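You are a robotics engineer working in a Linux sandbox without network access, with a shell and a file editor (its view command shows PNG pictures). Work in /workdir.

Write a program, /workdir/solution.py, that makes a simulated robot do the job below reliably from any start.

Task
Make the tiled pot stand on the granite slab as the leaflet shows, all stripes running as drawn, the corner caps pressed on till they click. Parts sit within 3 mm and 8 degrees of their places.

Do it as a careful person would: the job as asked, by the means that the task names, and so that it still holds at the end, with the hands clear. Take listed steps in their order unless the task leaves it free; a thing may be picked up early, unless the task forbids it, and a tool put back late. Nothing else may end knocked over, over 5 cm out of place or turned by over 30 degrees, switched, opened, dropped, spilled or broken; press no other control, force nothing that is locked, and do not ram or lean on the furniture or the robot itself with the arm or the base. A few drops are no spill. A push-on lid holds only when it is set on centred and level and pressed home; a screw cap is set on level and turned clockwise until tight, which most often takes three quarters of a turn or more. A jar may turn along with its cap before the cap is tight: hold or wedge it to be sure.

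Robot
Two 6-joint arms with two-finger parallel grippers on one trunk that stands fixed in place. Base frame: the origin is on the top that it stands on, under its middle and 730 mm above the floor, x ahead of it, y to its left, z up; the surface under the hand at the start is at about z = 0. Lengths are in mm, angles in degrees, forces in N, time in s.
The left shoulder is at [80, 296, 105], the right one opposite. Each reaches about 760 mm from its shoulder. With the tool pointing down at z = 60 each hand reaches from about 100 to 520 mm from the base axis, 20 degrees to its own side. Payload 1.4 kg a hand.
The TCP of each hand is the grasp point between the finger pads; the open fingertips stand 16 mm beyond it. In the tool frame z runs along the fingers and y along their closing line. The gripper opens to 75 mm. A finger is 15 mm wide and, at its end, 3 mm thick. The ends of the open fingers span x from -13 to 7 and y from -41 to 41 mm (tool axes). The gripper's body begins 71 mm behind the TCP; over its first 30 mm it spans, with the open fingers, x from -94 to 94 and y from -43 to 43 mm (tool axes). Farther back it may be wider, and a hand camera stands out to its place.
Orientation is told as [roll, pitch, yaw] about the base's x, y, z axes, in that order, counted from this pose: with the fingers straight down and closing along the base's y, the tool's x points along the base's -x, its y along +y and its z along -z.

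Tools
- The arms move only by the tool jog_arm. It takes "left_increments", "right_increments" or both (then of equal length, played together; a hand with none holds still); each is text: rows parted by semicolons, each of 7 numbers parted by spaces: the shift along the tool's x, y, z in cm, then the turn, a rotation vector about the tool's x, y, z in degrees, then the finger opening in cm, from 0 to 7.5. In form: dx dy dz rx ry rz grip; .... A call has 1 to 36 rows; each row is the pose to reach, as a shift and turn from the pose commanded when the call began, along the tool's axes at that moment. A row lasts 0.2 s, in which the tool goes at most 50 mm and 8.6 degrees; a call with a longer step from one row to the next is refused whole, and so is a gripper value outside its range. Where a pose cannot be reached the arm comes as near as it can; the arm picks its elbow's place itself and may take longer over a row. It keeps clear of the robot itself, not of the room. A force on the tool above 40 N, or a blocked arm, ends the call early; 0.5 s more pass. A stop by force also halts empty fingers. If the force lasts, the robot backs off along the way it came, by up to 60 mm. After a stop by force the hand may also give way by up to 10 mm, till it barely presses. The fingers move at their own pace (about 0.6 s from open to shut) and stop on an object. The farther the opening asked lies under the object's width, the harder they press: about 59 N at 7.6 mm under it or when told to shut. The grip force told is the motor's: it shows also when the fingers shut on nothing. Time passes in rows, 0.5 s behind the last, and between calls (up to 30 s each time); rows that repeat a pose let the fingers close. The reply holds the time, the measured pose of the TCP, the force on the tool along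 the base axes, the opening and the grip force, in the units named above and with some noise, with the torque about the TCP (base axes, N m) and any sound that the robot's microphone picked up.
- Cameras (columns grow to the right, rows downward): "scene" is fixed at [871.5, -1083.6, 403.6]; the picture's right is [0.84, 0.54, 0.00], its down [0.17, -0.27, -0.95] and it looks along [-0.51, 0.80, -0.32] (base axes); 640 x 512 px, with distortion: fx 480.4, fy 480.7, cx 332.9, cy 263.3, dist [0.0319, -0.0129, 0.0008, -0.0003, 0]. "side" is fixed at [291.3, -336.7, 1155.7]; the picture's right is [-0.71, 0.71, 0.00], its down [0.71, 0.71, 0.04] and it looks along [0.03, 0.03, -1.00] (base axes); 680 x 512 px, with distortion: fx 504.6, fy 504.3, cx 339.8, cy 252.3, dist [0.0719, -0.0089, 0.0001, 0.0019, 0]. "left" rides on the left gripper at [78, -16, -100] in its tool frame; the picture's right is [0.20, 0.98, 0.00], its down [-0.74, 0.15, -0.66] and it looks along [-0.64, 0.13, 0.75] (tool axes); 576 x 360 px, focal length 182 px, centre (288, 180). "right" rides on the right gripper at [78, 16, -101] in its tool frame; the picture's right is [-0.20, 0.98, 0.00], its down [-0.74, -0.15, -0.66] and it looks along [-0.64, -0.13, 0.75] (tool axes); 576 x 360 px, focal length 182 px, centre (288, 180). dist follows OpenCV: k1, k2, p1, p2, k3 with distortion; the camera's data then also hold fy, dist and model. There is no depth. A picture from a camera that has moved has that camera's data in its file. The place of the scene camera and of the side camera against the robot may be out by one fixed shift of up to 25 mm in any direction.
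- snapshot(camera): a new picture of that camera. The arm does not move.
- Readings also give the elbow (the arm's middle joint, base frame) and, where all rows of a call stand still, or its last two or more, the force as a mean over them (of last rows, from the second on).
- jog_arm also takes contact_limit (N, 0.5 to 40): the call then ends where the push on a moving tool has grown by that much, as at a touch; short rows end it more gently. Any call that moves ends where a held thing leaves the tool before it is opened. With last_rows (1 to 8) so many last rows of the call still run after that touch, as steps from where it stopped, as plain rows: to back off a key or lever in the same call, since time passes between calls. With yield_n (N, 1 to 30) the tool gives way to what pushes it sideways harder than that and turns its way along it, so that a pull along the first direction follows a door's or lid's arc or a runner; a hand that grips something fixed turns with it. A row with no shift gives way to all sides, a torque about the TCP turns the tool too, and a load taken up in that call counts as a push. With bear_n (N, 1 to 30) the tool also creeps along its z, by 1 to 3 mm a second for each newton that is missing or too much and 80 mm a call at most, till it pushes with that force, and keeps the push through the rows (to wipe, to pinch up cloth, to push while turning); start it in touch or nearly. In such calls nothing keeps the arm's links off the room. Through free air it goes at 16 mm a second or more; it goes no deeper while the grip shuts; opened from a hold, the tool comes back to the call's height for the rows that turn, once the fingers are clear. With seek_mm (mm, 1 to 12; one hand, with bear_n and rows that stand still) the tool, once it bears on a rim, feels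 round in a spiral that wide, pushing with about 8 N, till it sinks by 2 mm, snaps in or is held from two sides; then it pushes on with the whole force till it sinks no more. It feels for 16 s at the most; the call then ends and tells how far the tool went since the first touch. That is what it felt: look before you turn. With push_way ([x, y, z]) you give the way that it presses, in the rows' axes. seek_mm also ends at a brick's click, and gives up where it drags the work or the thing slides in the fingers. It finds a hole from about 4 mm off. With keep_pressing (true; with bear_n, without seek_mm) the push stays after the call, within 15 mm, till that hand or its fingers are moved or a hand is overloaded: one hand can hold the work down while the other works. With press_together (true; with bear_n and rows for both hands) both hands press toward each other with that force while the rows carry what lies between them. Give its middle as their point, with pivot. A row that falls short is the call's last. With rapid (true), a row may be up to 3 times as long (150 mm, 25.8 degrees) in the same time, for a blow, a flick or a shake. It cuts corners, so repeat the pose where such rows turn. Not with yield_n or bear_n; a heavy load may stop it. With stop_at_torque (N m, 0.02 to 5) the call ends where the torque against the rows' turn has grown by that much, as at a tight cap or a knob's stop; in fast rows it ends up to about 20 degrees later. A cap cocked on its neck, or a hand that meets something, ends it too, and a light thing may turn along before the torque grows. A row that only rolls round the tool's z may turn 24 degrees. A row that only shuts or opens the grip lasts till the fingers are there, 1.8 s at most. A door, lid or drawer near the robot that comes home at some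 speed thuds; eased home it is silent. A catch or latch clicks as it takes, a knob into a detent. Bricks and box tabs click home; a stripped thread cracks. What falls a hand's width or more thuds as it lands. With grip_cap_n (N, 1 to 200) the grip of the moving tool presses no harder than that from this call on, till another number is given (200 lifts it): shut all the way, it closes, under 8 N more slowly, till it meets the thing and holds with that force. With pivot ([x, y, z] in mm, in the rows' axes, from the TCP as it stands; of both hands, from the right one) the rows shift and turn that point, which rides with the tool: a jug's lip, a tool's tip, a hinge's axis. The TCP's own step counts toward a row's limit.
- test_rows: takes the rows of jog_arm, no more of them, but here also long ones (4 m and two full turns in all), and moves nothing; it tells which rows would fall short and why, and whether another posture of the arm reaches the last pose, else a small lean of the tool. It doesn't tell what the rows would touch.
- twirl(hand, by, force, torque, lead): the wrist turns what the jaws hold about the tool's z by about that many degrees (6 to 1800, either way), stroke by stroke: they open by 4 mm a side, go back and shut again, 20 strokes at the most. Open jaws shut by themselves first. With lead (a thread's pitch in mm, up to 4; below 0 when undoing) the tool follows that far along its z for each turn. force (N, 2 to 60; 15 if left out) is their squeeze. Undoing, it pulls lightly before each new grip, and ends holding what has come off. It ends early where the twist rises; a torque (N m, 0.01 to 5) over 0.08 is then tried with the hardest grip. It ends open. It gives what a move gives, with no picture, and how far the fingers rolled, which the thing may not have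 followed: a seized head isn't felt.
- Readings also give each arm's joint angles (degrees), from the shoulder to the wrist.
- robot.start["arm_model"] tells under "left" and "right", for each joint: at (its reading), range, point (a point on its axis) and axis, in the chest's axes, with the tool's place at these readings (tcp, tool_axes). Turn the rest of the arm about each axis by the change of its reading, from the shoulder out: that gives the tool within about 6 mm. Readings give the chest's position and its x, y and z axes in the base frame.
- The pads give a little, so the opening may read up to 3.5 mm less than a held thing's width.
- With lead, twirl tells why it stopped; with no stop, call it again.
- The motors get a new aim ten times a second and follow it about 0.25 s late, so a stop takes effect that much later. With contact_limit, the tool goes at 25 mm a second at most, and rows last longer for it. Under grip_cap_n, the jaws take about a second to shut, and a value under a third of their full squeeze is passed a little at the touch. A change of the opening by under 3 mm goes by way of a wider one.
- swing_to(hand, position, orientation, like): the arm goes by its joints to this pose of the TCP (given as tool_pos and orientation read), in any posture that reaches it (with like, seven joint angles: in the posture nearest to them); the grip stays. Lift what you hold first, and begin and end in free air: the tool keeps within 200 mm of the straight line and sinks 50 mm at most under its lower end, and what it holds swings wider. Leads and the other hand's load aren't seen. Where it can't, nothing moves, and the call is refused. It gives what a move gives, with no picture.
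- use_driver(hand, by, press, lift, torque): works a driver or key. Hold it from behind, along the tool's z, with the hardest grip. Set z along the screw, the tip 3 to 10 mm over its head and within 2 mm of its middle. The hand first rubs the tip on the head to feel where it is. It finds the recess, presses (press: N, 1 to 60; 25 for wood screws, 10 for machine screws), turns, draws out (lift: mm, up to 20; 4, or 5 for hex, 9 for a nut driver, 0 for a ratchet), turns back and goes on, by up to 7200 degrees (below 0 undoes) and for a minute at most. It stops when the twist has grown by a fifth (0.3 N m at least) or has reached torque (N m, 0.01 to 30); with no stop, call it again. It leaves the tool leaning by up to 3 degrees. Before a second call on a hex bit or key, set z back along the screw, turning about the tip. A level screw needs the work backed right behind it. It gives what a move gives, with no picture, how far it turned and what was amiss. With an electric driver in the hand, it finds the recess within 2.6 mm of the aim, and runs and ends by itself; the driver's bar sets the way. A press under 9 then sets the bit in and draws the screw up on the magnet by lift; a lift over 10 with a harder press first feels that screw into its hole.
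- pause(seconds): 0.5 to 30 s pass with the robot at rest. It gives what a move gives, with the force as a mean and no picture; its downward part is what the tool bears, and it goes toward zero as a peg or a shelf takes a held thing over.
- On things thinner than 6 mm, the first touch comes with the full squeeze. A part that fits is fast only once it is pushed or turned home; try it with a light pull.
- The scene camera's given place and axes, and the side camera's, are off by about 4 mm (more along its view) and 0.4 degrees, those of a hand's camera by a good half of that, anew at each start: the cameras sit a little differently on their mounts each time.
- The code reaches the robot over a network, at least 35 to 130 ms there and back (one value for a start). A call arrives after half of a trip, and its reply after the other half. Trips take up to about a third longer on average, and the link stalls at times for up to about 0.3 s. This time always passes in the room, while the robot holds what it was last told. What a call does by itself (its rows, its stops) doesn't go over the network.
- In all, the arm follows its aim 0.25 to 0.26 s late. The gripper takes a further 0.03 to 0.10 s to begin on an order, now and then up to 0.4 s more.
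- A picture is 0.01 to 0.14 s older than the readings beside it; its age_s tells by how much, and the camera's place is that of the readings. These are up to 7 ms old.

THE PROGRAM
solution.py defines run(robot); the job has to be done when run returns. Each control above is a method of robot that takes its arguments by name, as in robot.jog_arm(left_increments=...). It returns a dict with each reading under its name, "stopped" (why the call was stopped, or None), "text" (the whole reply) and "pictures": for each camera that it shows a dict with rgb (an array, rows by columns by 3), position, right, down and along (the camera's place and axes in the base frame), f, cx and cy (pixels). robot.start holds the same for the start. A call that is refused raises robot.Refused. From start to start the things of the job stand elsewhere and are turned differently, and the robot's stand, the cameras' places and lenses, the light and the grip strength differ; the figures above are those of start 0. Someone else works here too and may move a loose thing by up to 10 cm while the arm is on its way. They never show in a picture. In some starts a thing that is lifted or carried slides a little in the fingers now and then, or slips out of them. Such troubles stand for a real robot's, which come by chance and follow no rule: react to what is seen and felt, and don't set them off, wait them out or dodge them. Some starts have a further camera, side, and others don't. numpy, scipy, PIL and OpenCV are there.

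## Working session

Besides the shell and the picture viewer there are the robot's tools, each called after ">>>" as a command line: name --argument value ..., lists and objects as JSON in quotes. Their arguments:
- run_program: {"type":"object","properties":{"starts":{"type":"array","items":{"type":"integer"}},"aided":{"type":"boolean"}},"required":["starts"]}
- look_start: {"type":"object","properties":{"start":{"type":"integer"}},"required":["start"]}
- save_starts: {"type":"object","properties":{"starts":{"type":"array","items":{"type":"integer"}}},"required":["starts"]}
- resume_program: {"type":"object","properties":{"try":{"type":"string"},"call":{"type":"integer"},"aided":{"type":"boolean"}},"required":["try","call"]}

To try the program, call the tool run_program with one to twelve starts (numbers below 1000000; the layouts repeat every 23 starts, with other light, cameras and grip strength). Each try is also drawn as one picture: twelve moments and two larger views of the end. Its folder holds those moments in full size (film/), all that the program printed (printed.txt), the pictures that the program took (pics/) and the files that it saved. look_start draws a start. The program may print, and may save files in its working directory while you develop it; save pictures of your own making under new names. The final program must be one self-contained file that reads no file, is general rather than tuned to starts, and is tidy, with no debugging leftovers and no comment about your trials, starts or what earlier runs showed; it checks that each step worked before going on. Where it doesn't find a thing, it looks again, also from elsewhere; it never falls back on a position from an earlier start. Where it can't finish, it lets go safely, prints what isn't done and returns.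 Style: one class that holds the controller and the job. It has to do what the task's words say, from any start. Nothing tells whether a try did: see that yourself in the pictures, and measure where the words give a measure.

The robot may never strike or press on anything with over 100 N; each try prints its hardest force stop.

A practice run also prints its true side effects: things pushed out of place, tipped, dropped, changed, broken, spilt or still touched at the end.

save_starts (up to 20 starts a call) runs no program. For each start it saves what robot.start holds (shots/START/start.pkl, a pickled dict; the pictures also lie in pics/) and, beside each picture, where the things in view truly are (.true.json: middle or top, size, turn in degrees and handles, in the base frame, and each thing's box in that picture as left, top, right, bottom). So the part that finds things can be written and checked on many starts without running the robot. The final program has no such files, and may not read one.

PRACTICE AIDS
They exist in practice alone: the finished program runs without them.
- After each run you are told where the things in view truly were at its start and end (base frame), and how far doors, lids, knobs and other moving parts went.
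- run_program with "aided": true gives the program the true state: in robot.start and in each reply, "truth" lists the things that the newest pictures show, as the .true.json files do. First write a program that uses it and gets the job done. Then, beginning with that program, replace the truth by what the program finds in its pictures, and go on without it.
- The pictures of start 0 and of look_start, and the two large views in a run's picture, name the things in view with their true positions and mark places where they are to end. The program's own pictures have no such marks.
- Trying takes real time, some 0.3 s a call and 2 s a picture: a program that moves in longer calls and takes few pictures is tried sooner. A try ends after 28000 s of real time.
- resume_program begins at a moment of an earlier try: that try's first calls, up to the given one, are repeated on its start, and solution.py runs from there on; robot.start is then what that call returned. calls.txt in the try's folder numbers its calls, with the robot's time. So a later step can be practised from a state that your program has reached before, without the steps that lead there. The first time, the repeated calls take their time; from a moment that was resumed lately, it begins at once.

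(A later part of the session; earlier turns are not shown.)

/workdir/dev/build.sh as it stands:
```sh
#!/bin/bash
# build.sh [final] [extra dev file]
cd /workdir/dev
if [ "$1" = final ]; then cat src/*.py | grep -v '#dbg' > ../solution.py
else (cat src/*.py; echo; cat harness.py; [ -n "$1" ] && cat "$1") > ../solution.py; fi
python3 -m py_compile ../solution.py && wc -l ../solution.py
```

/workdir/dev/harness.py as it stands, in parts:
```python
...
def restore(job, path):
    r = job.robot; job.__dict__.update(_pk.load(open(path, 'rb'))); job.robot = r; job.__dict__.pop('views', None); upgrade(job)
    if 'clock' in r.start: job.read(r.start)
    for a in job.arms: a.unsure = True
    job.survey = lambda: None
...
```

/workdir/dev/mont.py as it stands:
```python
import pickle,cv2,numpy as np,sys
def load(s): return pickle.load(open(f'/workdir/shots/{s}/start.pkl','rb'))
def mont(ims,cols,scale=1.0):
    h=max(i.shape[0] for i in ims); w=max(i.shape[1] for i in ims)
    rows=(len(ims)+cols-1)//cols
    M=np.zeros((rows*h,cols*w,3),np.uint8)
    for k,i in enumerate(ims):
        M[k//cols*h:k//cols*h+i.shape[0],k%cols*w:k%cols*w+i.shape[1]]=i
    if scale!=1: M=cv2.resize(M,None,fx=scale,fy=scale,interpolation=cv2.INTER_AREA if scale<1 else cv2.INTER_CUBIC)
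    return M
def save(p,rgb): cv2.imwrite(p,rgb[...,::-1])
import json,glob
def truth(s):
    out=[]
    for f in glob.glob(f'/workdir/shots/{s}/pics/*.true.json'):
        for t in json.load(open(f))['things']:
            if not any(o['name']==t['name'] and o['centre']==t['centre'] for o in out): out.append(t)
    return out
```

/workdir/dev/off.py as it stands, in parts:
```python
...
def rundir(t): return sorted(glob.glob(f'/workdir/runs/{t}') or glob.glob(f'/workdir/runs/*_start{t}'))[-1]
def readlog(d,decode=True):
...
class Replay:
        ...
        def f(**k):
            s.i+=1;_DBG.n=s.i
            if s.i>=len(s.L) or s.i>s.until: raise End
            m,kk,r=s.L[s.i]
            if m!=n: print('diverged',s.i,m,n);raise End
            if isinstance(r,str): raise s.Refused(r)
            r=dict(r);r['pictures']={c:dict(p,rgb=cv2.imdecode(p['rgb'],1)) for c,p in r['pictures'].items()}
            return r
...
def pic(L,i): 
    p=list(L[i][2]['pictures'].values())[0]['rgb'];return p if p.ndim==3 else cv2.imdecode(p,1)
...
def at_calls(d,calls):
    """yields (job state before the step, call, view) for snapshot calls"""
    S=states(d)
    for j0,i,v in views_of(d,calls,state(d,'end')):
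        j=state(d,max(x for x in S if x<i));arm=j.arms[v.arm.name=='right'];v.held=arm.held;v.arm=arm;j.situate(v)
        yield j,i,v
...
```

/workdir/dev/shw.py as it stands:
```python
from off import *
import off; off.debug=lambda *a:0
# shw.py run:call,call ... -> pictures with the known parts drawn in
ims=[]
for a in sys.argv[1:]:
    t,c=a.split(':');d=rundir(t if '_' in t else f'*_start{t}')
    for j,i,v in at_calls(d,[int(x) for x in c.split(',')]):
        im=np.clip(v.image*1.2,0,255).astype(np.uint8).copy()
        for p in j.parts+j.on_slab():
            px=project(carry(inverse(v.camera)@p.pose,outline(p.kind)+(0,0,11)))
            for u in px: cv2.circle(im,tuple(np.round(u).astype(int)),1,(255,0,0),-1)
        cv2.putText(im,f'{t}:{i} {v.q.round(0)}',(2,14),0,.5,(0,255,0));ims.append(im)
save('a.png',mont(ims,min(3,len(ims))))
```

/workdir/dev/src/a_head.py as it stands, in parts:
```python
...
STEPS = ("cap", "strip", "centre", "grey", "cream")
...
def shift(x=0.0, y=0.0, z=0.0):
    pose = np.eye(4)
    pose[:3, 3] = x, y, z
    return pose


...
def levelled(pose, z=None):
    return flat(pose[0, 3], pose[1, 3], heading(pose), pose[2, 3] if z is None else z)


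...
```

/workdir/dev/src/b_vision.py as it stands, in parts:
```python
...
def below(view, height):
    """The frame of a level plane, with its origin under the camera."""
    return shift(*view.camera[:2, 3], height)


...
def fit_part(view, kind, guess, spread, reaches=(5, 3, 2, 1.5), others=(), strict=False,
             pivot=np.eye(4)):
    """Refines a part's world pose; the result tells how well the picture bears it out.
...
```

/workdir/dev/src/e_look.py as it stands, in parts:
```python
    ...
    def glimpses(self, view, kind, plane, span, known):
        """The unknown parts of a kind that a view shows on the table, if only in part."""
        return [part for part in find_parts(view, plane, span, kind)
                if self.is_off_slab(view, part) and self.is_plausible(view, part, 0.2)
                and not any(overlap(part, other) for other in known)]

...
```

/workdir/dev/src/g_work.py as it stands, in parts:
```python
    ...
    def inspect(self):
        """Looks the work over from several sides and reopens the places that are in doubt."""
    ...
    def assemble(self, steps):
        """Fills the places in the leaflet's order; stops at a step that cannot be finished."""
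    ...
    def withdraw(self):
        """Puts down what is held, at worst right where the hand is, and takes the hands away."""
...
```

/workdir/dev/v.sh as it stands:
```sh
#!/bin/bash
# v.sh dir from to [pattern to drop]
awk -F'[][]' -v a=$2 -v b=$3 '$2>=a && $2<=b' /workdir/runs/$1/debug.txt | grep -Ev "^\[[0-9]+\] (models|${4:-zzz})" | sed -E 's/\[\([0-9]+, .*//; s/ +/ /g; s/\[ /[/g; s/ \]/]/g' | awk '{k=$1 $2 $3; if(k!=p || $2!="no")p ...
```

```bash
cd /workdir/dev && cat src/f_plan.py; ls /workdir/runs/028_start208/state_* | tr '\n' ' '; ./v.sh 028_start208 180 260 'descend|held|\] slab|hole' | cut -c1-170 | head -60
```

```text
    # ------------------------------------------------------------------------ planning
    def elbow_room(self, arm, q, grip, ignore=None):
        """How far fingers and gripper stay from the slab and the loose parts."""
        tools = tool_pose(arm, q)
        centres, radii = arm_balls(arm, q)
        points = np.concatenate([carry(tools, finger_skin(grip)), centres], axis=-2)
        radii = np.r_[np.zeros(points.shape[-2] - len(radii)), radii + 3]
        gaps = [box_distance(points, part.pose, half_size(part.kind))
                for part in self.parts if part is not ignore]
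        if ignore is None or not self.is_raised(ignore):
            gaps.append(self.slab_gap(points))
        else:                                          # the part lies on the slab
            bare = box_distance(points, self.slab, np.array([SLAB_HALF, SLAB_HALF, SLAB_TOP / 2]))
            gaps += [bare + 2, points[..., 2] + 2]
            gaps += [box_distance(points, part.pose, half_size(part.kind)) + 2
                     for part in self.on_slab()
                     if not overlap(part, ignore) or part.kind != ignore.kind]
        return (np.min(gaps + [points[..., 2] + 20], axis=0) - radii).min(axis=-1)

    def strain(self, arm, tools):
        """Postures for tool poses, and how awkward each is to reach and to lift from."""
        q = joints_for(arm, tools)
        lifted = joints_for(arm, shift(z=34) @ tools)
        room = np.minimum(joint_room(q), joint_room(lifted))
        stretch = length(tools[..., :2, 3] - arm.base[:2, 3]) / 450
        return q, np.where(room > 2, 8 / np.maximum(room, 2) + stretch ** 2, np.inf)

    def grudge(self, arm, tools):
        """A cost on tool poses near those at which the arm has failed; infinite after three."""
        count = sum(length(to_vector(inverse(tool) @ tools) / (25, 25, 25, 9, 9, 25)) < 1
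                    for tried, tool in self.failed_picks if tried is arm)
        return np.where(count < 3, 25 * count, np.inf)

    def pick_costs(self, arm, part):
        """What each of the part's grasps costs where it lies; infinite where it is barred."""
        poses, costs = grasps(part.kind)
        q, strain = self.strain(arm, part.pose @ poses)
        costs = costs + strain
        able = np.isfinite(costs)
        if able.any():
            grip = width(part.kind) + 7
            room = self.clearance(arm, q[able], grip, other_q=PARKED)
            near = self.elbow_room(arm, q[able], grip, part)
            costs[able] += np.where((room > 2) & (near > 1),
                                    20 / np.maximum(room, 2) + 6 / np.maximum(near, 1), np.inf)
        return costs

    def slot_costs(self, arm, kind, poses):
        """For each grasp the cost of its best free slot, with that slot and the part's turn."""
        slots = [slot for slot in self.slots if slot.kind == kind]
        turns = symmetries(kind)
        places = np.array([slot.pose @ turns for slot in slots]).reshape(-1, 4, 4)
        q, costs = self.strain(arm, self.slab @ places[:, None] @ poses)
        costs += 1.5 * np.repeat([slot.failures for slot in slots], len(turns))[:, None]
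        tilt = -np.degrees(np.arcsin(poses[:, 2, 0]))
        costs[:, (tilt > 35) | (tilt < -29) | (np.abs(poses[:, 0, 3]) > 45)] = np.inf
        if kind == "grey":
            costs += 2 * np.abs(poses[:, 1, 1])      # the fingers have more room along the stripes
        able = np.isfinite(costs)
        if able.any():
            room = self.clearance(arm, q[able], width(kind), other_q=PARKED)
            costs[able] += np.where(room > 8, 40 / np.maximum(room, 8), np.inf)
        best = costs.argmin(axis=0)
        return costs.min(axis=0), [(slots[index // len(turns)], places[index]) for index in best]

    def free_spot(self, arm, kind, holds):
        """The best free place on the table at which the arm can have these holds on a part."""
        middle = self.ground[(self.seen > 0.3) & (self.ground[:, 0] > 100)
                             & (self.inland(self.ground) > 15)]
        yaws = np.arange(0, 360, 30)
        spots = np.reshape([flat(x, y, yaw) for x, y, _ in middle for yaw in yaws], (-1, 4, 4))
        q, costs = self.strain(arm, spots[:, None] @ np.array(holds))
        costs = costs.mean(axis=1)
        spots, q, costs = (one[np.isfinite(costs)] for one in (spots, q, costs))
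        gap = self.table_room(kind, spots)
        spots, q, costs = (one[gap > 12] for one in (spots, q, costs + 60 / np.maximum(gap, 12)))
        onward = 30 + length(spots[:, :3, 3] - self.slab[:3, 3]) / 30
        poses, own = grasps(kind)
        for taker in self.arms:
            ending = own + self.slot_costs(taker, kind, poses)[0]
            chosen = np.argsort(ending)[:54 if kind == "cap" else 12]
            for index in chosen[np.isfinite(ending[chosen])]:
                strain = self.strain(taker, spots @ poses[index])[1]
                onward = np.minimum(onward, ending[index] + strain)
        for index in np.argsort(costs + onward)[:200]:
            if (self.clearance(arm, q[index], width(kind), other_q=PARKED).min() > 5
                    and self.elbow_room(arm, q[index], width(kind) + 14).min() > 3):
                return spots[index]
        return None

    def table_room(self, kind, spots, ignore=None):
        """How far a part at these spots would lie from everything else."""
        points = carry(spots, outline(kind) + (0, 0, THICKNESS / 2))
        gaps = [box_distance(points, part.pose, half_size(part.kind))
                for part in self.parts if part is not ignore]
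        gaps += [length(points[..., :2] - foot) - 120 for foot in FEET]
        gaps += [self.slab_gap(points) - 5, leaflet_distance(points, self.leaflet) - 30]
        return np.minimum(np.min(gaps, axis=(0, -1)), 40)

    def has_route(self, arm, tool):
        """Whether the arm can get above this tool pose once the other is out of its way."""
        return self.route(arm, hovering(arm, tool), other_q=PARKED) is not None

    def choose_pick(self, kind):
        """The best (arm, part, grasp): straight to a slot if it can be, else by the table."""
        poses, options = grasps(kind)[0], []
        for arm in self.arms:
            ending = self.slot_costs(arm, kind, poses)[0]
            for part in self.loose(kind):
                costs = self.pick_costs(arm, part) + (arm is not self.active)
                costs += np.where(np.isfinite(ending), ending, 50)
                costs += self.grudge(arm, part.pose @ poses)
                costs -= 100 * self.is_raised(part)    # one that lies on the slab is in the way
                options += [(costs[index], arm, part, poses[index], np.isfinite(ending[index]))
                            for index in np.argsort(costs)[:8] if np.isfinite(costs[index])]
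        for cost, arm, part, grasp, direct in sorted(options, key=lambda option: option[0])[:16]:
            direct &= not part.rough
            if ((direct or self.free_spot(arm, kind, [grasp]) is not None)
                    and self.has_route(arm, part.pose @ grasp)):
                debug("choose", kind, arm.name, part.pose[:2, 3], "tilt", float(180 - lean(grasp)), float(cost))  #dbg
                return arm, part, grasp
        return None

    def poke_costs(self, arm, part, offset=np.eye(4), move=(0, 0, 0)):
        """What each way costs of setting the shut fingertips at a part and sliding them."""
        poses, costs = pokes()
        start, leeway = levelled(part.pose) @ offset @ poses, 8 if self.is_raised(part) else 3
        for tools in (start, shift(*move) @ start):
            q, strain = self.strain(arm, tools)
            costs = costs + strain / 2 + np.nan_to_num(np.maximum(48 - q[:, 2], 0)) / 2.5
            able = np.isfinite(costs)
            if not able.any():
                return costs
            room = self.clearance(arm, q[able], 0, other_q=PARKED)
            room = np.minimum(room, self.elbow_room(arm, q[able], 0, part) + leeway)
            costs[able] += np.where(room > 1, 10 / np.maximum(room, 1), np.inf)
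        return costs + self.grudge(arm, start)

    def awkwardness(self, part, spots):
        """How ill a part would lie at these spots: far off, beside the robot or crowded."""
        places = spots[..., :3, 3]
        far = np.maximum(self.reach_to(places) - EASY_REACH, 0)
        back = np.maximum(200 - places[..., 0], 0) + 4 * np.maximum(-self.inland(places), 0)
        crowded = 40 - self.table_room(part.kind, spots, part)
        return far * (1 + far / 120) / 5 + back / 8 + crowded / 4

    def shoves(self, part):
        """Yields (cost, offset, move) for the pushes and drags that leave a part lying better."""
        lying, shares = levelled(part.pose, 0), np.linspace(0, 1, 15)[:, None]
        for way, offset, run_up, farthest, cost in strokes(part.kind):
            if run_up and self.is_raised(part):
                continue
            way = lying[:3, :3] @ way
            moves = shares * way * farthest
            spots = np.array([shift(*move) @ lying for move in moves])
            room = self.table_room(part.kind, spots, part)
            costs = self.awkwardness(part, spots) + length(moves) / 30
            costs[np.minimum.accumulate(room) < min(room[0], 2) - 2] += 20
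            best = 3 + np.argmin(costs[3:])
            if costs[best] < costs[0] + 3:
                yield cost + costs[best] - costs[0], offset, moves[best] + run_up * way

    def choose_shove(self, parts):
        """The best (arm, part, poke, move) to bring a part to where it can be grasped, or None."""
        options, poses = [], pokes()[0]
        for part in parts:
            for cost, offset, move in self.shoves(part):
                skin = carry(offset @ poses, finger_skin(0))
                gap = box_distance(skin, np.eye(4), half_size(part.kind)).min(axis=1)
                for arm in self.arms:
                    costs = (self.poke_costs(arm, part, offset, move) / 2 + cost
                             + np.maximum(4 - gap, 0))
                    options += [(costs[index], arm, part, offset @ poses[index], move)
                                for index in np.argsort(costs)[:2] if np.isfinite(costs[index])]
        for _, arm, part, poke, move in sorted(options, key=lambda option: option[0])[:60]:
            tool = levelled(part.pose) @ poke
            room = self.clearance(arm, joints_for(arm, slid(tool, move)), 0, other_q=PARKED)
            if room.min() > 0 and self.has_route(arm, tool):
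                return arm, part, poke, move
        return None
/workdir/runs/028_start208/state_102.pk /workdir/runs/028_start208/state_103.pk /workdir/runs/028_start208/state_109.pk /workdir/runs/028_start208/state_117.pk /workdir/runs/028_start208/state_118.pk /workdir/runs/028_start208/state_133.pk /workdir/runs/028_start208/state_141.pk /workdir/runs/028_start208/state_142.pk /workdir/runs/028_start208/state_148.pk /workdir/runs/028_start208/state_156.pk /workdir/runs/028_start208/state_157.pk /workdir/runs/028_start208/state_165.pk /workdir/runs/028_start208/state_173.pk /workdir/runs/028_start208/state_174.pk /workdir/runs/028_start208/state_180.pk /workdir/runs/028_start208/state_185.pk /workdir/runs/028_start208/state_187.pk /workdir/runs/028_start208/state_199.pk /workdir/runs/028_start208/state_208.pk /workdir/runs/028_start208/state_209.pk /workdir/runs/028_start208/state_217.pk /workdir/runs/028_start208/state_225.pk /workdir/runs/028_start208/state_226.pk /workdir/runs/028_start208/state_228.pk /workdir/runs/028_start208/state_232.pk /workdir/runs/028_start208/state_235.pk /workdir/runs/028_start208/state_237.pk /workdir/runs/028_start208/state_239.pk /workdir/runs/028_start208/state_241.pk /workdir/runs/028_start208/state_280.pk /workdir/runs/028_start208/state_284.pk /workdir/runs/028_start208/state_319.pk /workdir/runs/028_start208/state_325.pk /workdir/runs/028_start208/state_371.pk /workdir/runs/028_start208/state_380.pk /workdir/runs/028_start208/state_384.pk /workdir/runs/028_start208/state_405.pk /workdir/runs/028_start208/state_407.pk /workdir/runs/028_start208/state_409.pk /workdir/runs/028_start208/state_413.pk /workdir/runs/028_start208/state_416.pk /workdir/runs/028_start208/state_418.pk /workdir/runs/028_start208/state_440.pk /workdir/runs/028_start208/state_450.pk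 /workdir/runs/028_start208/state_453.pk /workdir/runs/028_start208/state_455.pk /workdir/runs/028_start208/state_457.pk /workdir/runs/028_start208/state_61.pk /workdir/runs/028_start208/state_73.pk /workdir/runs/028_start208/state_81.pk /workdir/runs/028_start208/state_88.pk /workdir/runs/028_start208/state_94.pk /workdir/runs/028_start208/state_end.pk [180] spot [180. 150.]
[184] opened 25.90 [-0.43 -0.64 1.06]
[185] choose strip left [180.26 150.58] tilt 12.00 3.20
[187] part strip [-2.86 -2.39 -4.1 -0.11 -0.08 3.26] z -4.10 0.16 0.85
[187] near []
[187] choose strip left [341.1 -97.55] tilt 12.00 4.94
[190] part strip [-1.79 0.06 1.07 0.09 0.05 -0.09] z 0.27 0.99 0.92
[193] part strip [-0.1 -0.54 0.08 -0.2 0.09 0.16] z 0.34 0.96 0.94
[193] pick miss [-0.77 -0.27 1.41] [-0.9 -0.1 -0.4]
[196] part strip [-0.28 0.05 0.08 -0.1 0.03 -0.04] z 0.42 0.97 0.97
[196] pick miss [-0.01 0.28 -0.16] [-0.3 1.9 0.2]
[197] closed 17.30
[202] slab [1.85 0.82 0.7 0.05 -0.3 0.07] 358 0.94 
[202] MISS strip 6 [-4.86 0.62 21.35 1.01 0.16 -0.09] [1.6 -1.2 -0.2]
[204] slab [-2.46 -0.77 -1.05 -0. 0.18 -0.21] 345 0.93 
[204] MISS strip 2 [2.41 -0.02 12.68 -0.3 -0.06 0.17] [-0.4 0.3 -0.4]
[206] slab [0.72 0.22 -0.22 -0.04 0.05 0.07] 321 0.96 
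[206] MISS strip 2 [-0.56 -0.71 0.96 -0.03 -0.13 -0.04] [0.7 0.4 2.4]
[207] opened 26.00 [2.81 -1.65 1.22]
[209] slab [1.11 0.08 0.91 -0.03 -0.26 0.05] 386 0.94 
[209] JUDGE strip [-0.78 -1.39 0.25 -1.68 0.76 0.02] 0.89 0.97 True 
[209] choose strip left [120.26 -151.33] tilt 12.00 6.49
[212] part strip [-1.76 0.19 3.04 -0.33 0.27 0.06] z 2.28 1.00 1.00
[214] part strip [0.37 0.61 -0.6 0.22 0.02 -0.21] z 1.68 0.92 1.00
[214] pick miss [1.15 0.85 -0.13] [-0.5 0.7 0.2]
[215] closed 17.10
[219] slab [0.5 -0.55 0.92 -0. 0.05 -0.] 391 0.89 
[219] MISS strip 6 [0.31 0.8 25.23 -0.05 -1.12 -0.4] [1.8 -0.4 -0.7]
[221] slab [-1.46 -0.09 -1.23 0.11 -0.09 -0.12] 386 0.88 
[221] MISS strip 2 [-0.66 -1.58 12.97 0.27 0.07 0.29] [0.3 0.1 -0.1]
[223] slab [0.14 -0.33 -0.1 -0.05 0.01 -0.03] 376 0.90 
[223] MISS strip 2 [0.01 0.41 2.53 -0.21 -0.06 0.09] [0.3 0.3 5.9]
[224] opened 26.20 [0.58 0.5 0.61]
[226] slab [0.05 0.57 1.47 -0.06 -0.15 0.17] 444 0.93 
[226] slab sought (array([-0.06, 0.31, 1.34, -0.02, -0.15, 0.05]), np.int64(416), np.float64(0.8739495798319328), 
[226] JUDGE strip [0.21 -0.16 0.12 -0.95 -0.2 0.01] 0.85 0.64 True 
[228] search strip left 24.88 10
[228] choose strip left [186.23 155.52] tilt 0.00 4.23
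[230] part strip [-8.23 -1.86 -10.61 -0.48 -0.3 -0.32] z -8.15 0.64 0.78
[232] part strip [0.46 -0.93 6.15 0.36 -0.2 0.12] z -1.99 0.39 0.00
[232] near []
[235] search strip left 32.85 10
[235] choose strip left [170.42 138.46] tilt 0.00 4.54
[237] part strip [17.22 -2.68 4.23 -0.03 -0.44 -3.03] z 5.10 0.35 0.80
[237] near []
[239] search strip left 22.41 10
[239] choose strip left [190.23 169.18] tilt 0.00 4.27
[241] part strip [-14.29 -0.3 2.03 0.22 -0.42 -2.27] z 0.98 0.32 0.80
[241] near []
[245] near []
[245] glimpse strip [182.53 147.53] None
[245] search strip left 25.55 9
[247] search strip left 6.72 9
[250] search strip left 4.09 9
[253] search strip left 2.25 9
[255] search strip left 2.02 9
[258] search strip left 1.58 9
```

```bash
cd /workdir/dev && cat > t127.py <<'E'
from off import *
import io,contextlib
cases=[('027_start207',[206,212]),('027_start223',[201]),('025_start235',[177,223,282]),('028_start208',[187,228,230,232,235,237,239,241,245])]
_o=or_upright
def or_upright(view,part,guess):
    r=_o(view,part,guess)
    if r.upright:
        fl=[fit_part(view,'strip',levelled(r.pose,0)@shift(0,y),(8,6,1.5,.3,.3,6),(8,4,2.5,1.5)) for y in (-4,0,4)]
        print('   U',r.pose[:2,3].round(),'up %.2f %.2f sharp %.2f'%(r.share,r.likeness,r.sharpness),'flat0 %.2f %.2f'%(part.share,part.likeness),['%.2f %.2f'%(f.share,f.likeness) for f in fl],file=sys.stderr)
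    return r
for d,calls in cases:
    for j,i,v in at_calls(rundir(d),calls):
        print(d,i,file=sys.stderr)
        with contextlib.redirect_stdout(io.StringIO()): j.glimpses(v,'strip',below(v,0),520,[])
E
python3 t127.py; grep -n "opened\|closed\|UNPERCH" ../runs/028_start210/debug.txt | tail -12; ls ../runs/028_start210/ | grep state | tr '\n' ' '
```

```text
[0] heard snap 5
[0] heard snap 6
[0] heard snap 7
[0] heard snap 8
[212] heard snap 5
[212] heard snap 6
[212] heard snap 7
[212] heard snap 8
[201] heard snap 5
[201] heard snap 6
[201] heard snap 7
[201] heard snap 8
[282] heard snap 5
[282] heard snap 6
[282] heard snap 7
[282] heard snap 8
200:[225] opened 26.00 [0.29 0.21 0.38]
206:[231] closed 16.70
234:[247] opened 26.10 [-0.04  0.63  0.73]
253:[265] closed 16.90
265:[278] opened 26.10 [ 3.04 -1.51  1.15]
278:[291] closed 16.90
291:[304] opened 26.00 [0.79 0.17 1.01]
319:[331] closed 16.90
322:[340] opened 25.90 [-0.72  2.67  1.08]
331:[348] closed 17.10
343:[356] opened 26.00 [-2.3  -2.06  0.91]
467:[550] closed 1.80
state_102.pk state_115.pk state_124.pk state_134.pk state_149.pk state_158.pk state_159.pk state_161.pk state_170.pk state_182.pk state_194.pk state_200.pk state_208.pk state_215.pk state_221.pk state_226.pk state_232.pk state_248.pk state_249.pk state_267.pk state_280.pk state_281.pk state_293.pk state_306.pk state_315.pk state_318.pk state_321.pk state_333.pk state_341.pk state_349.pk state_357.pk state_358.pk state_361.pk state_373.pk state_376.pk state_382.pk state_385.pk state_441.pk state_444.pk state_447.pk state_452.pk state_455.pk state_459.pk state_470.pk state_480.pk state_483.pk state_486.pk state_534.pk state_543.pk state_551.pk state_567.pk state_577.pk state_580.pk state_585.pk state_592.pk state_638.pk state_64.pk state_78.pk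 state_89.pk state_90.pk state_end.pk 027_start207 206
027_start207 212
027_start223 201
025_start235 177
025_start235 223
025_start235 282
028_start208 187
028_start208 228
028_start208 230
028_start208 232
028_start208 235
028_start208 237
028_start208 239
028_start208 241
028_start208 245
```

```bash
cd /workdir/dev && sed -i 's/^for d,calls in cases:/import off; off.or_upright=or_upright\nfor d,calls in cases:/' t127.py && python3 t127.py 2>&1 | grep -v heard
```

```text
027_start207 206
   U [ 689. -468.] up 0.83 0.84 sharp 0.88 flat0 0.65 0.00 ['0.73 1.00', '0.73 1.00', '0.73 1.00']
   U [ 705. -461.] up 0.78 0.84 sharp 0.81 flat0 0.66 0.64 ['0.76 0.82', '0.76 0.82', '0.76 0.82']
027_start207 212
   U [ 706. -450.] up 0.80 0.75 sharp 0.82 flat0 0.66 0.00 ['0.63 0.00', '0.63 0.00', '0.63 0.00']
027_start223 201
   U [ 578. -530.] up 0.90 1.00 sharp 0.35 flat0 0.83 0.00 ['0.65 0.81', '0.65 0.81', '0.65 0.81']
   U [ 578. -530.] up 0.88 1.00 sharp 0.35 flat0 1.00 0.00 ['0.62 0.81', '0.65 0.81', '0.65 0.81']
025_start235 177
   U [ 469. -440.] up 1.00 1.00 sharp 1.24 flat0 0.68 1.00 ['0.75 1.00', '0.70 1.00', '0.44 0.89']
025_start235 223
   U [ 790. -335.] up 0.86 0.94 sharp 0.32 flat0 0.60 0.77 ['0.99 1.00', '0.99 1.00', '0.37 0.97']
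025_start235 282
   U [ 776. -406.] up 0.94 0.99 sharp 0.50 flat0 0.68 1.00 ['0.69 1.00', '0.70 1.00', '0.69 1.00']
028_start208 187
   U [180. 148.] up 0.99 1.00 sharp 1.05 flat0 0.54 0.75 ['0.54 0.75', '0.54 0.76', '0.45 0.78']
028_start208 228
   U [177. 148.] up 0.94 1.00 sharp 0.46 flat0 0.68 0.73 ['0.70 0.85', '0.49 0.64', '0.66 0.79']
028_start208 230
   U [181. 150.] up 1.00 1.00 sharp 1.00 flat0 0.46 0.75 ['0.63 0.76', '0.63 0.75', '0.41 0.74']
   U [ 526. -208.] up 0.85 1.00 sharp 0.32 flat0 0.60 0.80 ['0.62 0.82', '0.56 0.78', '0.55 0.80']
028_start208 232
   U [181. 149.] up 0.94 1.00 sharp 1.35 flat0 0.23 0.72 ['0.39 0.57', '0.28 0.67', '0.39 0.67']
028_start208 235
   U [179. 152.] up 1.00 1.00 sharp 0.66 flat0 0.45 0.81 ['0.58 0.95', '0.37 0.87', '0.45 0.83']
028_start208 237
   U [181. 153.] up 0.90 1.00 sharp 0.98 flat0 0.49 0.64 ['0.57 0.78', '0.16 0.70', '0.49 0.64']
028_start208 239
   U [181. 153.] up 1.00 1.00 sharp 0.70 flat0 0.47 0.90 ['0.46 0.91', '0.51 0.90', '0.45 0.98']
   U [379. 256.] up 0.96 0.93 sharp 0.42 flat0 0.96 0.72 ['0.95 0.72', '0.96 0.72', '0.95 0.72']
028_start208 241
   U [182. 153.] up 0.88 0.91 sharp 1.06 flat0 0.32 0.81 ['0.46 0.59', '0.46 0.59', '0.40 0.48']
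028_start208 245
   U [180. 152.] up 0.99 1.00 sharp 0.82 flat0 0.47 0.69 ['0.45 0.58', '0.47 0.57', '0.47 0.77']
```

```bash
cd /workdir/dev && grep -l restore x_*.py | head; cat $(grep -l restore x_*.py | tail -1); ls /workdir/runs | tail -5; sed -n 222,230p /workdir/runs/028_start208/calls.txt | cut -c1-120
```

```text
028_start210
028_start218
028_start233
028_start246
028_start247
222 430.7 s jog_arm
223 430.8 s snapshot
224 432.5 s jog_arm
225 434.6 s jog_arm
226 434.8 s snapshot
227 440.9 s jog_arm
228 441.0 s snapshot
229 448.9 s jog_arm
230 449.1 s snapshot
```

```bash
cd /workdir/dev && grep -l "restore(" *.py *.sh | head; ls x_*.py; grep -h -B2 -A3 "restore(" *.sh | head -20
```

```text
harness.py
x_blind.py
x_drag.py
x_drop.py
x_guard.py
x_open.py
x_perch.py
x_rel.py
x_survey.py
x_swing.py
x_tip.py
```

```bash
cd /workdir/dev && cat > x_res.py <<'E'
def main(job):
    restore(job, '/workdir/runs/028_start208/state_226.pk')
    try:
        job.assemble(STEPS[:2]); job.inspect()
    except Exception: print(_tb.format_exc())
    print('clicks', job.clicks, 'left', len(job.slots))
    job.withdraw()
E
./build.sh x_res.py
```

```text
2595 ../solution.py
```

>>> resume_program --try "028_start208" --call 225

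```text
start 208: the program ran to its end; ended at 631 s after 100 calls; force stops 0; side effects: none; picture: runs/029_start208/film.png
truly, at the start (base frame, mm): granite slab middle [418.0, 169.0, 12.0], turned -136.0 degrees; brown centre tile middle [378.0, 534.0, 6.0], turned -33.0 degrees; grey striped tile middle [273.0, 285.0, 6.0], turned 146.0 degrees; grey striped tile middle [629.0, 156.0, 6.0], turned -107.0 degrees; grey striped tile middle [419.0, 441.0, 6.0], turned -151.0 degrees; grey striped tile middle [577.0, 220.0, 6.0], turned -50.0 degrees; cream striped tile middle [616.0, 400.0, 6.0], turned 22.0 degrees; cream striped tile middle [517.0, 299.0, 6.0], turned -124.0 degrees; cream striped tile middle [714.0, 190.0, 6.0], turned -140.0 degrees; cream striped tile middle [682.0, 465.0, 6.0], turned -150.0 degrees; walnut edge strip middle [263.0, 29.0, 6.0], turned -40.0 degrees; walnut edge strip middle [344.0, -99.0, 6.0], turned -158.0 degrees; walnut edge strip middle [206.0, -37.0, 6.0], turned 172.0 degrees; walnut edge strip middle [124.0, -151.0, 6.0], turned -39.0 degrees; brass corner cap middle [325.0, 350.0, 6.0], turned 171.0 degrees; brass corner cap middle [252.0, 117.0, 6.0], turned 73.0 degrees
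truly, at the end (base frame, mm): granite slab middle [418.0, 169.0, 12.0], turned -136.0 degrees; brown centre tile middle [378.0, 534.0, 6.0], turned -33.0 degrees; grey striped tile middle [273.0, 285.0, 6.0], turned 146.0 degrees; grey striped tile middle [629.0, 156.0, 6.0], turned -107.0 degrees; grey striped tile middle [419.0, 441.0, 6.0], turned -151.0 degrees; grey striped tile middle [577.0, 220.0, 6.0], turned -50.0 degrees; cream striped tile middle [616.0, 400.0, 6.0], turned 22.0 degrees; cream striped tile middle [517.0, 299.0, 6.0], turned -124.0 degrees; cream striped tile middle [714.0, 190.0, 6.0], turned -140.0 degrees; cream striped tile middle [682.0, 465.0, 6.0], turned -150.0 degrees; walnut edge strip middle [356.0, 233.0, 22.0], turned 45.0 degrees; walnut edge strip middle [480.0, 103.0, 22.0], turned -136.0 degrees; walnut edge strip middle [353.0, 106.0, 22.0], turned -46.0 degrees; walnut edge strip middle [481.0, 231.0, 22.0], turned -46.0 degrees; brass corner cap middle [420.0, 295.0, 23.0], turned 134.0 degrees; brass corner cap middle [416.0, 42.0, 22.0], turned -103.0 degrees
clicks 4 left 0
```

```bash
cd /workdir/dev && ./v.sh 029_start208 0 260 'descend|held|\] slab|hole' | cut -c1-190 | head -70
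```

```text
[3] search strip left 24.88 10
[3] choose strip left [174.54 136.97] tilt 0.00 4.26
[5] upright? [167.52 118.4] 0.51 0.66 [179.8 146.48] 0.97 1.00
[5] part strip [10.87 0.11 0.8 -0.06 0.06 -0.14] z 0.00 0.97 1.00
[7] upright? [181.67 143.43] 0.37 0.67 [178.3 143.3] 0.83 1.00
[7] part strip [-3.5 -0.27 0. 0. 0. -0.17] z 0.00 0.83 1.00
[7] pick miss [0.89 3.67 0.77] [0.1 0.1 0.5]
[9] upright? [179.88 140.5] 0.37 0.66 [177.49 141.79] 0.89 0.99
[9] part strip [-1.72 -0.05 0. 0. 0. 0.39] z 0.00 0.89 0.99
[9] pick miss [0.25 -0.54 -1.74] [0.9 0.7 0.]
[11] closed 10.30
[12] spot [300. 390.]
[18] TOPPLE 1 10.00 [-12.94 5.88 120.4 50.39 91.32 -45.44] [20.1 -3.7 149.76 17.47 141.71 -18.63]
[21] leant over 9.90 [-0.1 0.2 1.5]
[26] opened 25.80 [0.35 0.24 -0.55]
[27] choose strip left [292.75 377.44] tilt 0.00 4.33
[29] upright? [286.76 386.17] 0.55 0.92 [282.4 392.97] 0.18 0.99
[29] part strip [9.55 -4.56 0.12 -0.01 -0.03 3.76] z 0.12 0.55 0.92
[31] upright? [287.7 384.66] 0.57 0.93 [263.01 398.84] 0.86 0.91
[31] part strip [26.9 -0.87 -0.14 0.01 0.03 -3.47] z 0.00 0.86 0.91
[31] choose strip left [263.01 398.84] tilt 12.00 4.40
[34] part strip [-27.63 -3.3 0.7 -0.2 0.25 0.05] z 0.70 0.99 1.00
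[34] choose strip left [288.65 388.01] tilt 0.00 4.32
[36] part strip [-0.13 0.53 -0.94 0.01 0.17 -0.17] z -0.24 1.00 1.00
[38] part strip [-0.14 -0.57 -0.11 -0.07 -0.02 -0.13] z -0.34 0.96 0.99
[38] pick miss [0.48 0.02 0.27] [1. 1.3 1.1]
[39] closed 17.00
[42] slab [-0.62 1.25 0.49 0.28 0.31 0.04] 539 0.90 
[42] MISS strip 6 [1.47 -1.67 32.92 -0.29 0.86 -0.53] [-1.5 1.1 -1.6]
[44] slab [-1.15 0.21 1.26 -0.18 0.4 -0.18] 434 0.83 
[44] MISS strip 2 [-0.09 0.19 11.24 -0.52 -0.09 -0.07] [0.2 0. 0.8]
[46] slab [0.14 -0.47 -0.49 -0. -0.06 0.02] 426 0.82 
[46] MISS strip 2 [-0.48 0.77 4.86 -0.29 0.48 0.33] [0.1 -1.1 7.3]
[47] opened 26.00 [-0.15 0.46 0.54]
[49] slab [0.89 -0.05 1.43 0.19 0.32 0.16] 558 0.86 
[49] JUDGE strip [1.26 -0.04 -5.91 -0.39 -1.92 0.26] 0.89 0.10 False 
[51] slab [1.74 0.2 1.72 0.06 0.48 0.08] 523 0.89 
[51] JUDGE strip [0.8 0.74 -3.69 0.48 -2.81 0.8] 0.85 0.14 False 
[53] slab [-0.67 -0.69 0.75 0.03 0.08 -0.12] 519 0.89 
[53] JUDGE strip [1.29 -0.84 -2.71 5.44 5.94 -3.65] 0.69 0.13 False 
[56] slab [0.6 0.07 0.57 -0.27 -0.49 0.04] 702 0.97 
[56] JUDGE strip [-1.32 -1.76 -2.03 4.99 2.78 1.48] 0.82 0.12 False 
[60] upright? [473.02 234.18] 0.95 0.72 [491.58 218.22] 0.49 0.89
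[60] upright? [342.73 234.38] 0.65 1.00 [335.59 236.37] 0.95 0.94
[60] upright? [472.5 105.27] 0.93 0.58 [485.26 128.07] 0.57 0.65
[60] upright? [472.26 105.04] 0.95 0.61 [459.33 84.29] 0.47 0.72
[60] upright? [472.44 105.2] 0.92 0.58 [474.17 102.26] 0.55 0.70
[60] choose strip left [326.83 89.43] tilt 0.00 61.04
[63] part strip [-1.13 -1.09 -1.42 -0.31 0.19 -0.31] z -2.20 1.00 1.00
[66] part strip [-1.71 -0. -0.68 -0.13 0.38 0.08] z -2.87 0.94 1.00
[66] pick miss [-1.47 0.37 1.36] [0.7 -0.7 1.]
[69] part strip [0.86 0.65 0.44 0.08 -0.14 0.09] z -2.45 1.00 1.00
[69] pick miss [2.75 -0.05 11.61] [0.1 -2.1 8.5]
[71] part strip [-0.76 -0.61 -0.22 -0.02 0.25 -0.31] z -2.66 1.00 1.00
[71] pick miss [-0.23 -0.86 -0.92] [0.2 -0.7 0.9]
[72] closed 16.80
[74] spot [240. 390.]
[78] opened 26.10 [-0.06 0.48 0.41]
[79] choose strip left [239.36 390.75] tilt 12.00 5.86
[81] part strip [3.76 -1.8 0.39 0.42 -0.27 -0.23] z 0.39 0.99 1.00
[83] part strip [-0.53 0.36 0.29 -0.42 0.19 0.17] z 0.68 0.87 1.00
[83] pick miss [-1.37 -1.92 -1.53] [-0.2 0.5 0.4]
[84] closed 17.10
[87] slab [-1.05 -0.29 0.31 -0.02 0.1 -0.11] 481 0.86 
[87] MISS strip 6 [-5.58 -2.17 30.4 -0.16 0.25 -0.18] [-1.2 0.7 -0.4]
[89] slab [-0.27 -0.14 -0.22 0.02 0.06 -0.01] 436 0.86 
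[89] MISS strip 2 [0.51 0.49 11.76 0.04 -0.24 0.04] [1.3 -0.5 0.3]
[91] slab [-0.06 -0.12 -0.41 0.02 -0.06 0.05] 419 0.85 
[91] MISS strip 2 [0.08 0.23 2.47 0.48 0.13 -0.19] [1. 0.8 4.6]
[92] opened 26.10 [-2.13 -0.93 1.17]
```

```bash
cd /workdir/dev && grep snapshot ../runs/029_start208/calls.txt | awk '{print $1}' | tail -45 | tr '\n' ' '; python3 shw.py 029_start208:19,22,25,29,31,44,46,49; grep -n "^\[4[2-9]\]" ../runs/029_start208/debug.txt | tr -s ' ' | cut -c1-200
```

```text
193 196 202 204 206 209 212 214 219 221 223 228 230 232 234 239 244 247 250 254 256 259 261 263 267 269 271 274 276 278 281 285 288 291 294 296 301 306 308 312 314 316 319 321 323 35:[42] held [ 0.23 -0.04 -0.24 0. 0.08 0.17] 0.96 [ 0.52 -0.27 -1.31 0.02 0.79 0. ] 0.95 0.56
36:[42] slab [-0.62 1.25 0.49 0.28 0.31 0.04] 539 0.90 [(266, 0.87), (282, 0.92), (23, 1.0), (26, 1.0)]
37:[42] MISS strip 6 [ 1.47 -1.67 32.92 -0.29 0.86 -0.53] [-1.5 1.1 -1.6]
38:[43] descend [-0.11 0.32 -0.24 -0.05 0.03 -0.04] [0.2 0.49 0.58 0.54 0.57 0.38] [0.2 0. 0.8]
39:[44] held [ 0.28 0.23 -0.34 -0. 0.18 0.3 ] 0.85 [ 1.36 -0.53 -3.73 -0.08 2.27 -0.23] 0.96 0.62
40:[44] slab [-1.15 0.21 1.26 -0.18 0.4 -0.18] 434 0.83 [(252, 0.87), (256, 0.77), (17, 1.0)]
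41:[44] MISS strip 2 [-0.09 0.19 11.24 -0.52 -0.09 -0.07] [0.2 0. 0.8]
42:[45] descend [-0.09 0.24 0.61 0.57 -0.15 -0.17] [0.14 0.67 0.45 0.51 0.58 0.35] [ 0.1 -1.1 7.3]
43:[46] held [ 0.5 -0.01 -0.51 -0.01 0.07 0.02] 0.87 [ 1.16 -0.57 -2.98 -0.01 1.56 -0.3 ] 0.87 0.72
44:[46] slab [ 0.14 -0.47 -0.49 -0. -0.06 0.02] 426 0.82 [(255, 0.88), (246, 0.75), (17, 1.0)]
45:[46] MISS strip 2 [-0.48 0.77 4.86 -0.29 0.48 0.33] [ 0.1 -1.1 7.3]
46:[47] opened 26.00 [-0.15 0.46 0.54]
47:[49] slab [ 0.89 -0.05 1.43 0.19 0.32 0.16] 558 0.86 [(301, 0.88), (302, 0.83), (21, 0.81), (26, 1.0)]
48:[49] hole 50.00 None [0.24 0.14] (0.005889704450964928, 2.2342376708984375)
49:[49] hole -50.00 [9. 1.5 0. ] [1. 0.14] (0.012002954259514809, 1.854066252708435)
50:[49] JUDGE strip [ 1.26 -0.04 -5.91 -0.39 -1.92 0.26] 0.89 0.10 False 
```

View /workdir/dev/a.png

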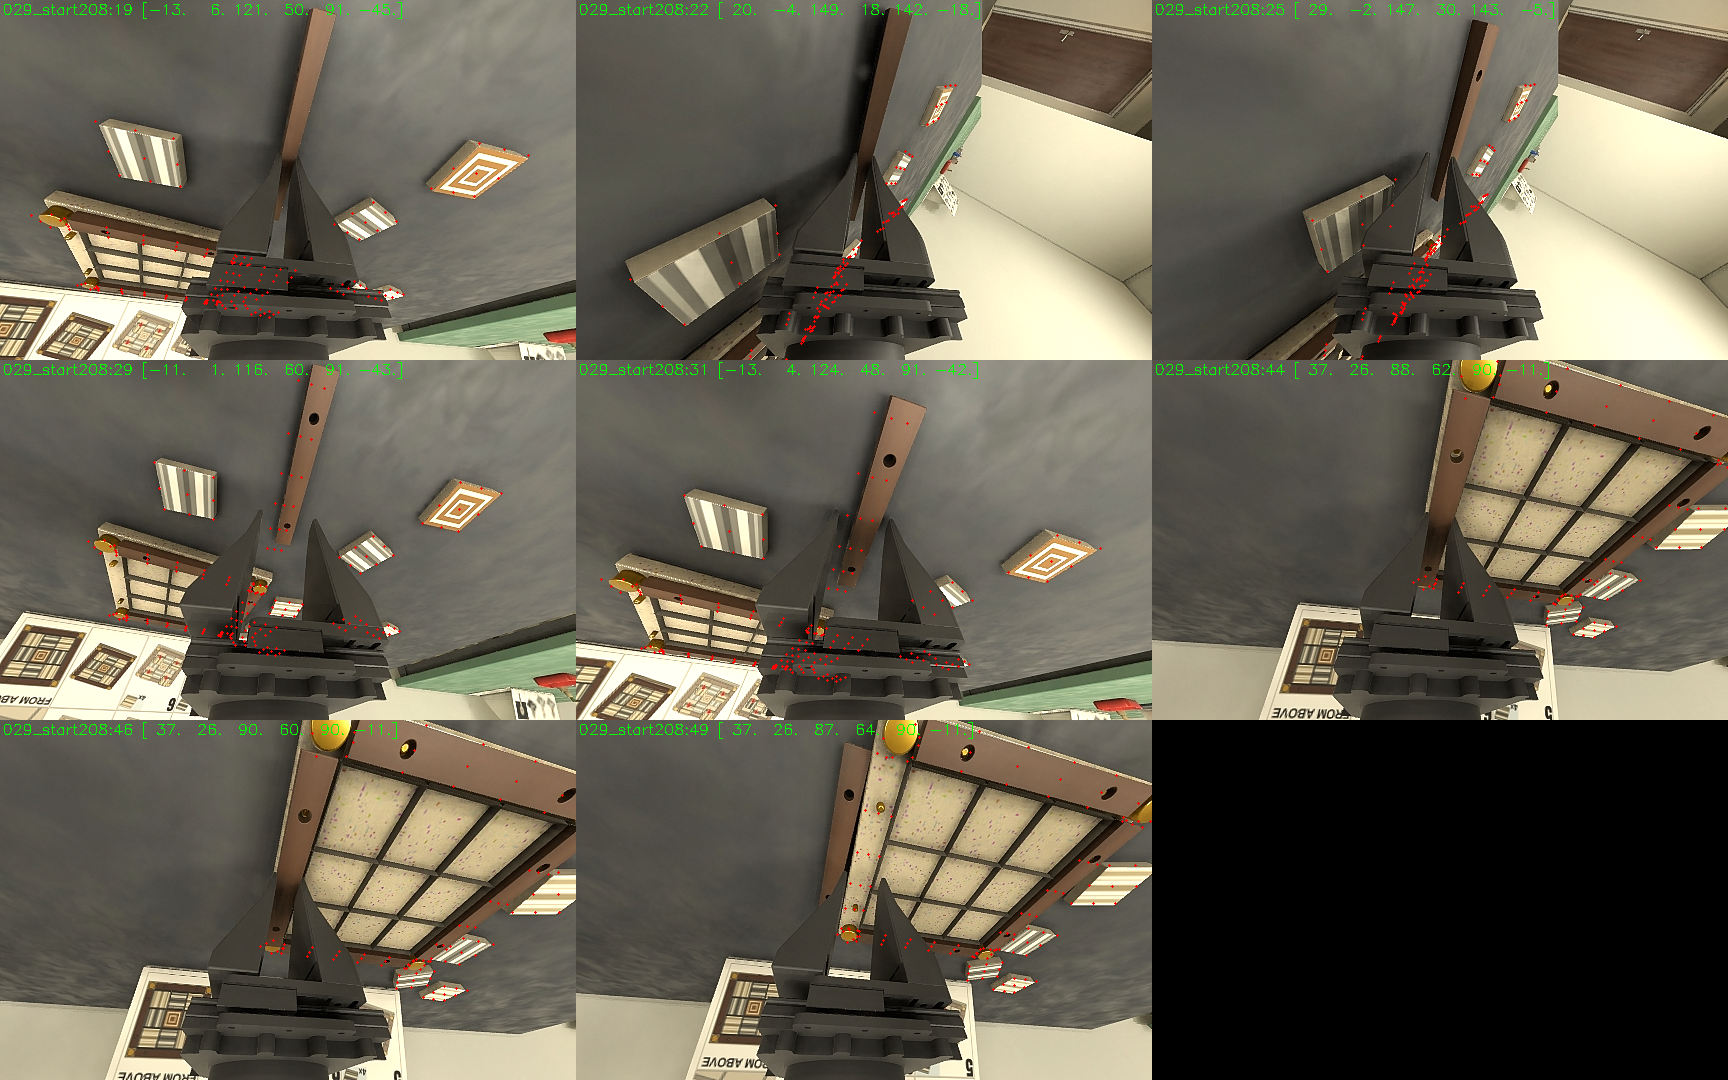

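```bash
cd /workdir/dev && cat > t128.py <<'E'
from off import *
ims=[]
for d,calls in (('029_start208',[38,42,44,46,83,87,89,91]),('028_start208',[196,202,204,206])):
    L=readlog(rundir(d),False)
    for i in calls:
        im=cv2.resize(pic(L,i)[20:170,250:370],None,fx=3.4,fy=3.4,interpolation=cv2.INTER_CUBIC);im=np.clip(im*1.3,0,255).astype(np.uint8);cv2.putText(im,str(i),(2,14),0,.5,(0,255,0));ims.append(im)
save('a.png',mont(ims,4))
E
python3 t128.py
```

```text
(no output)
```

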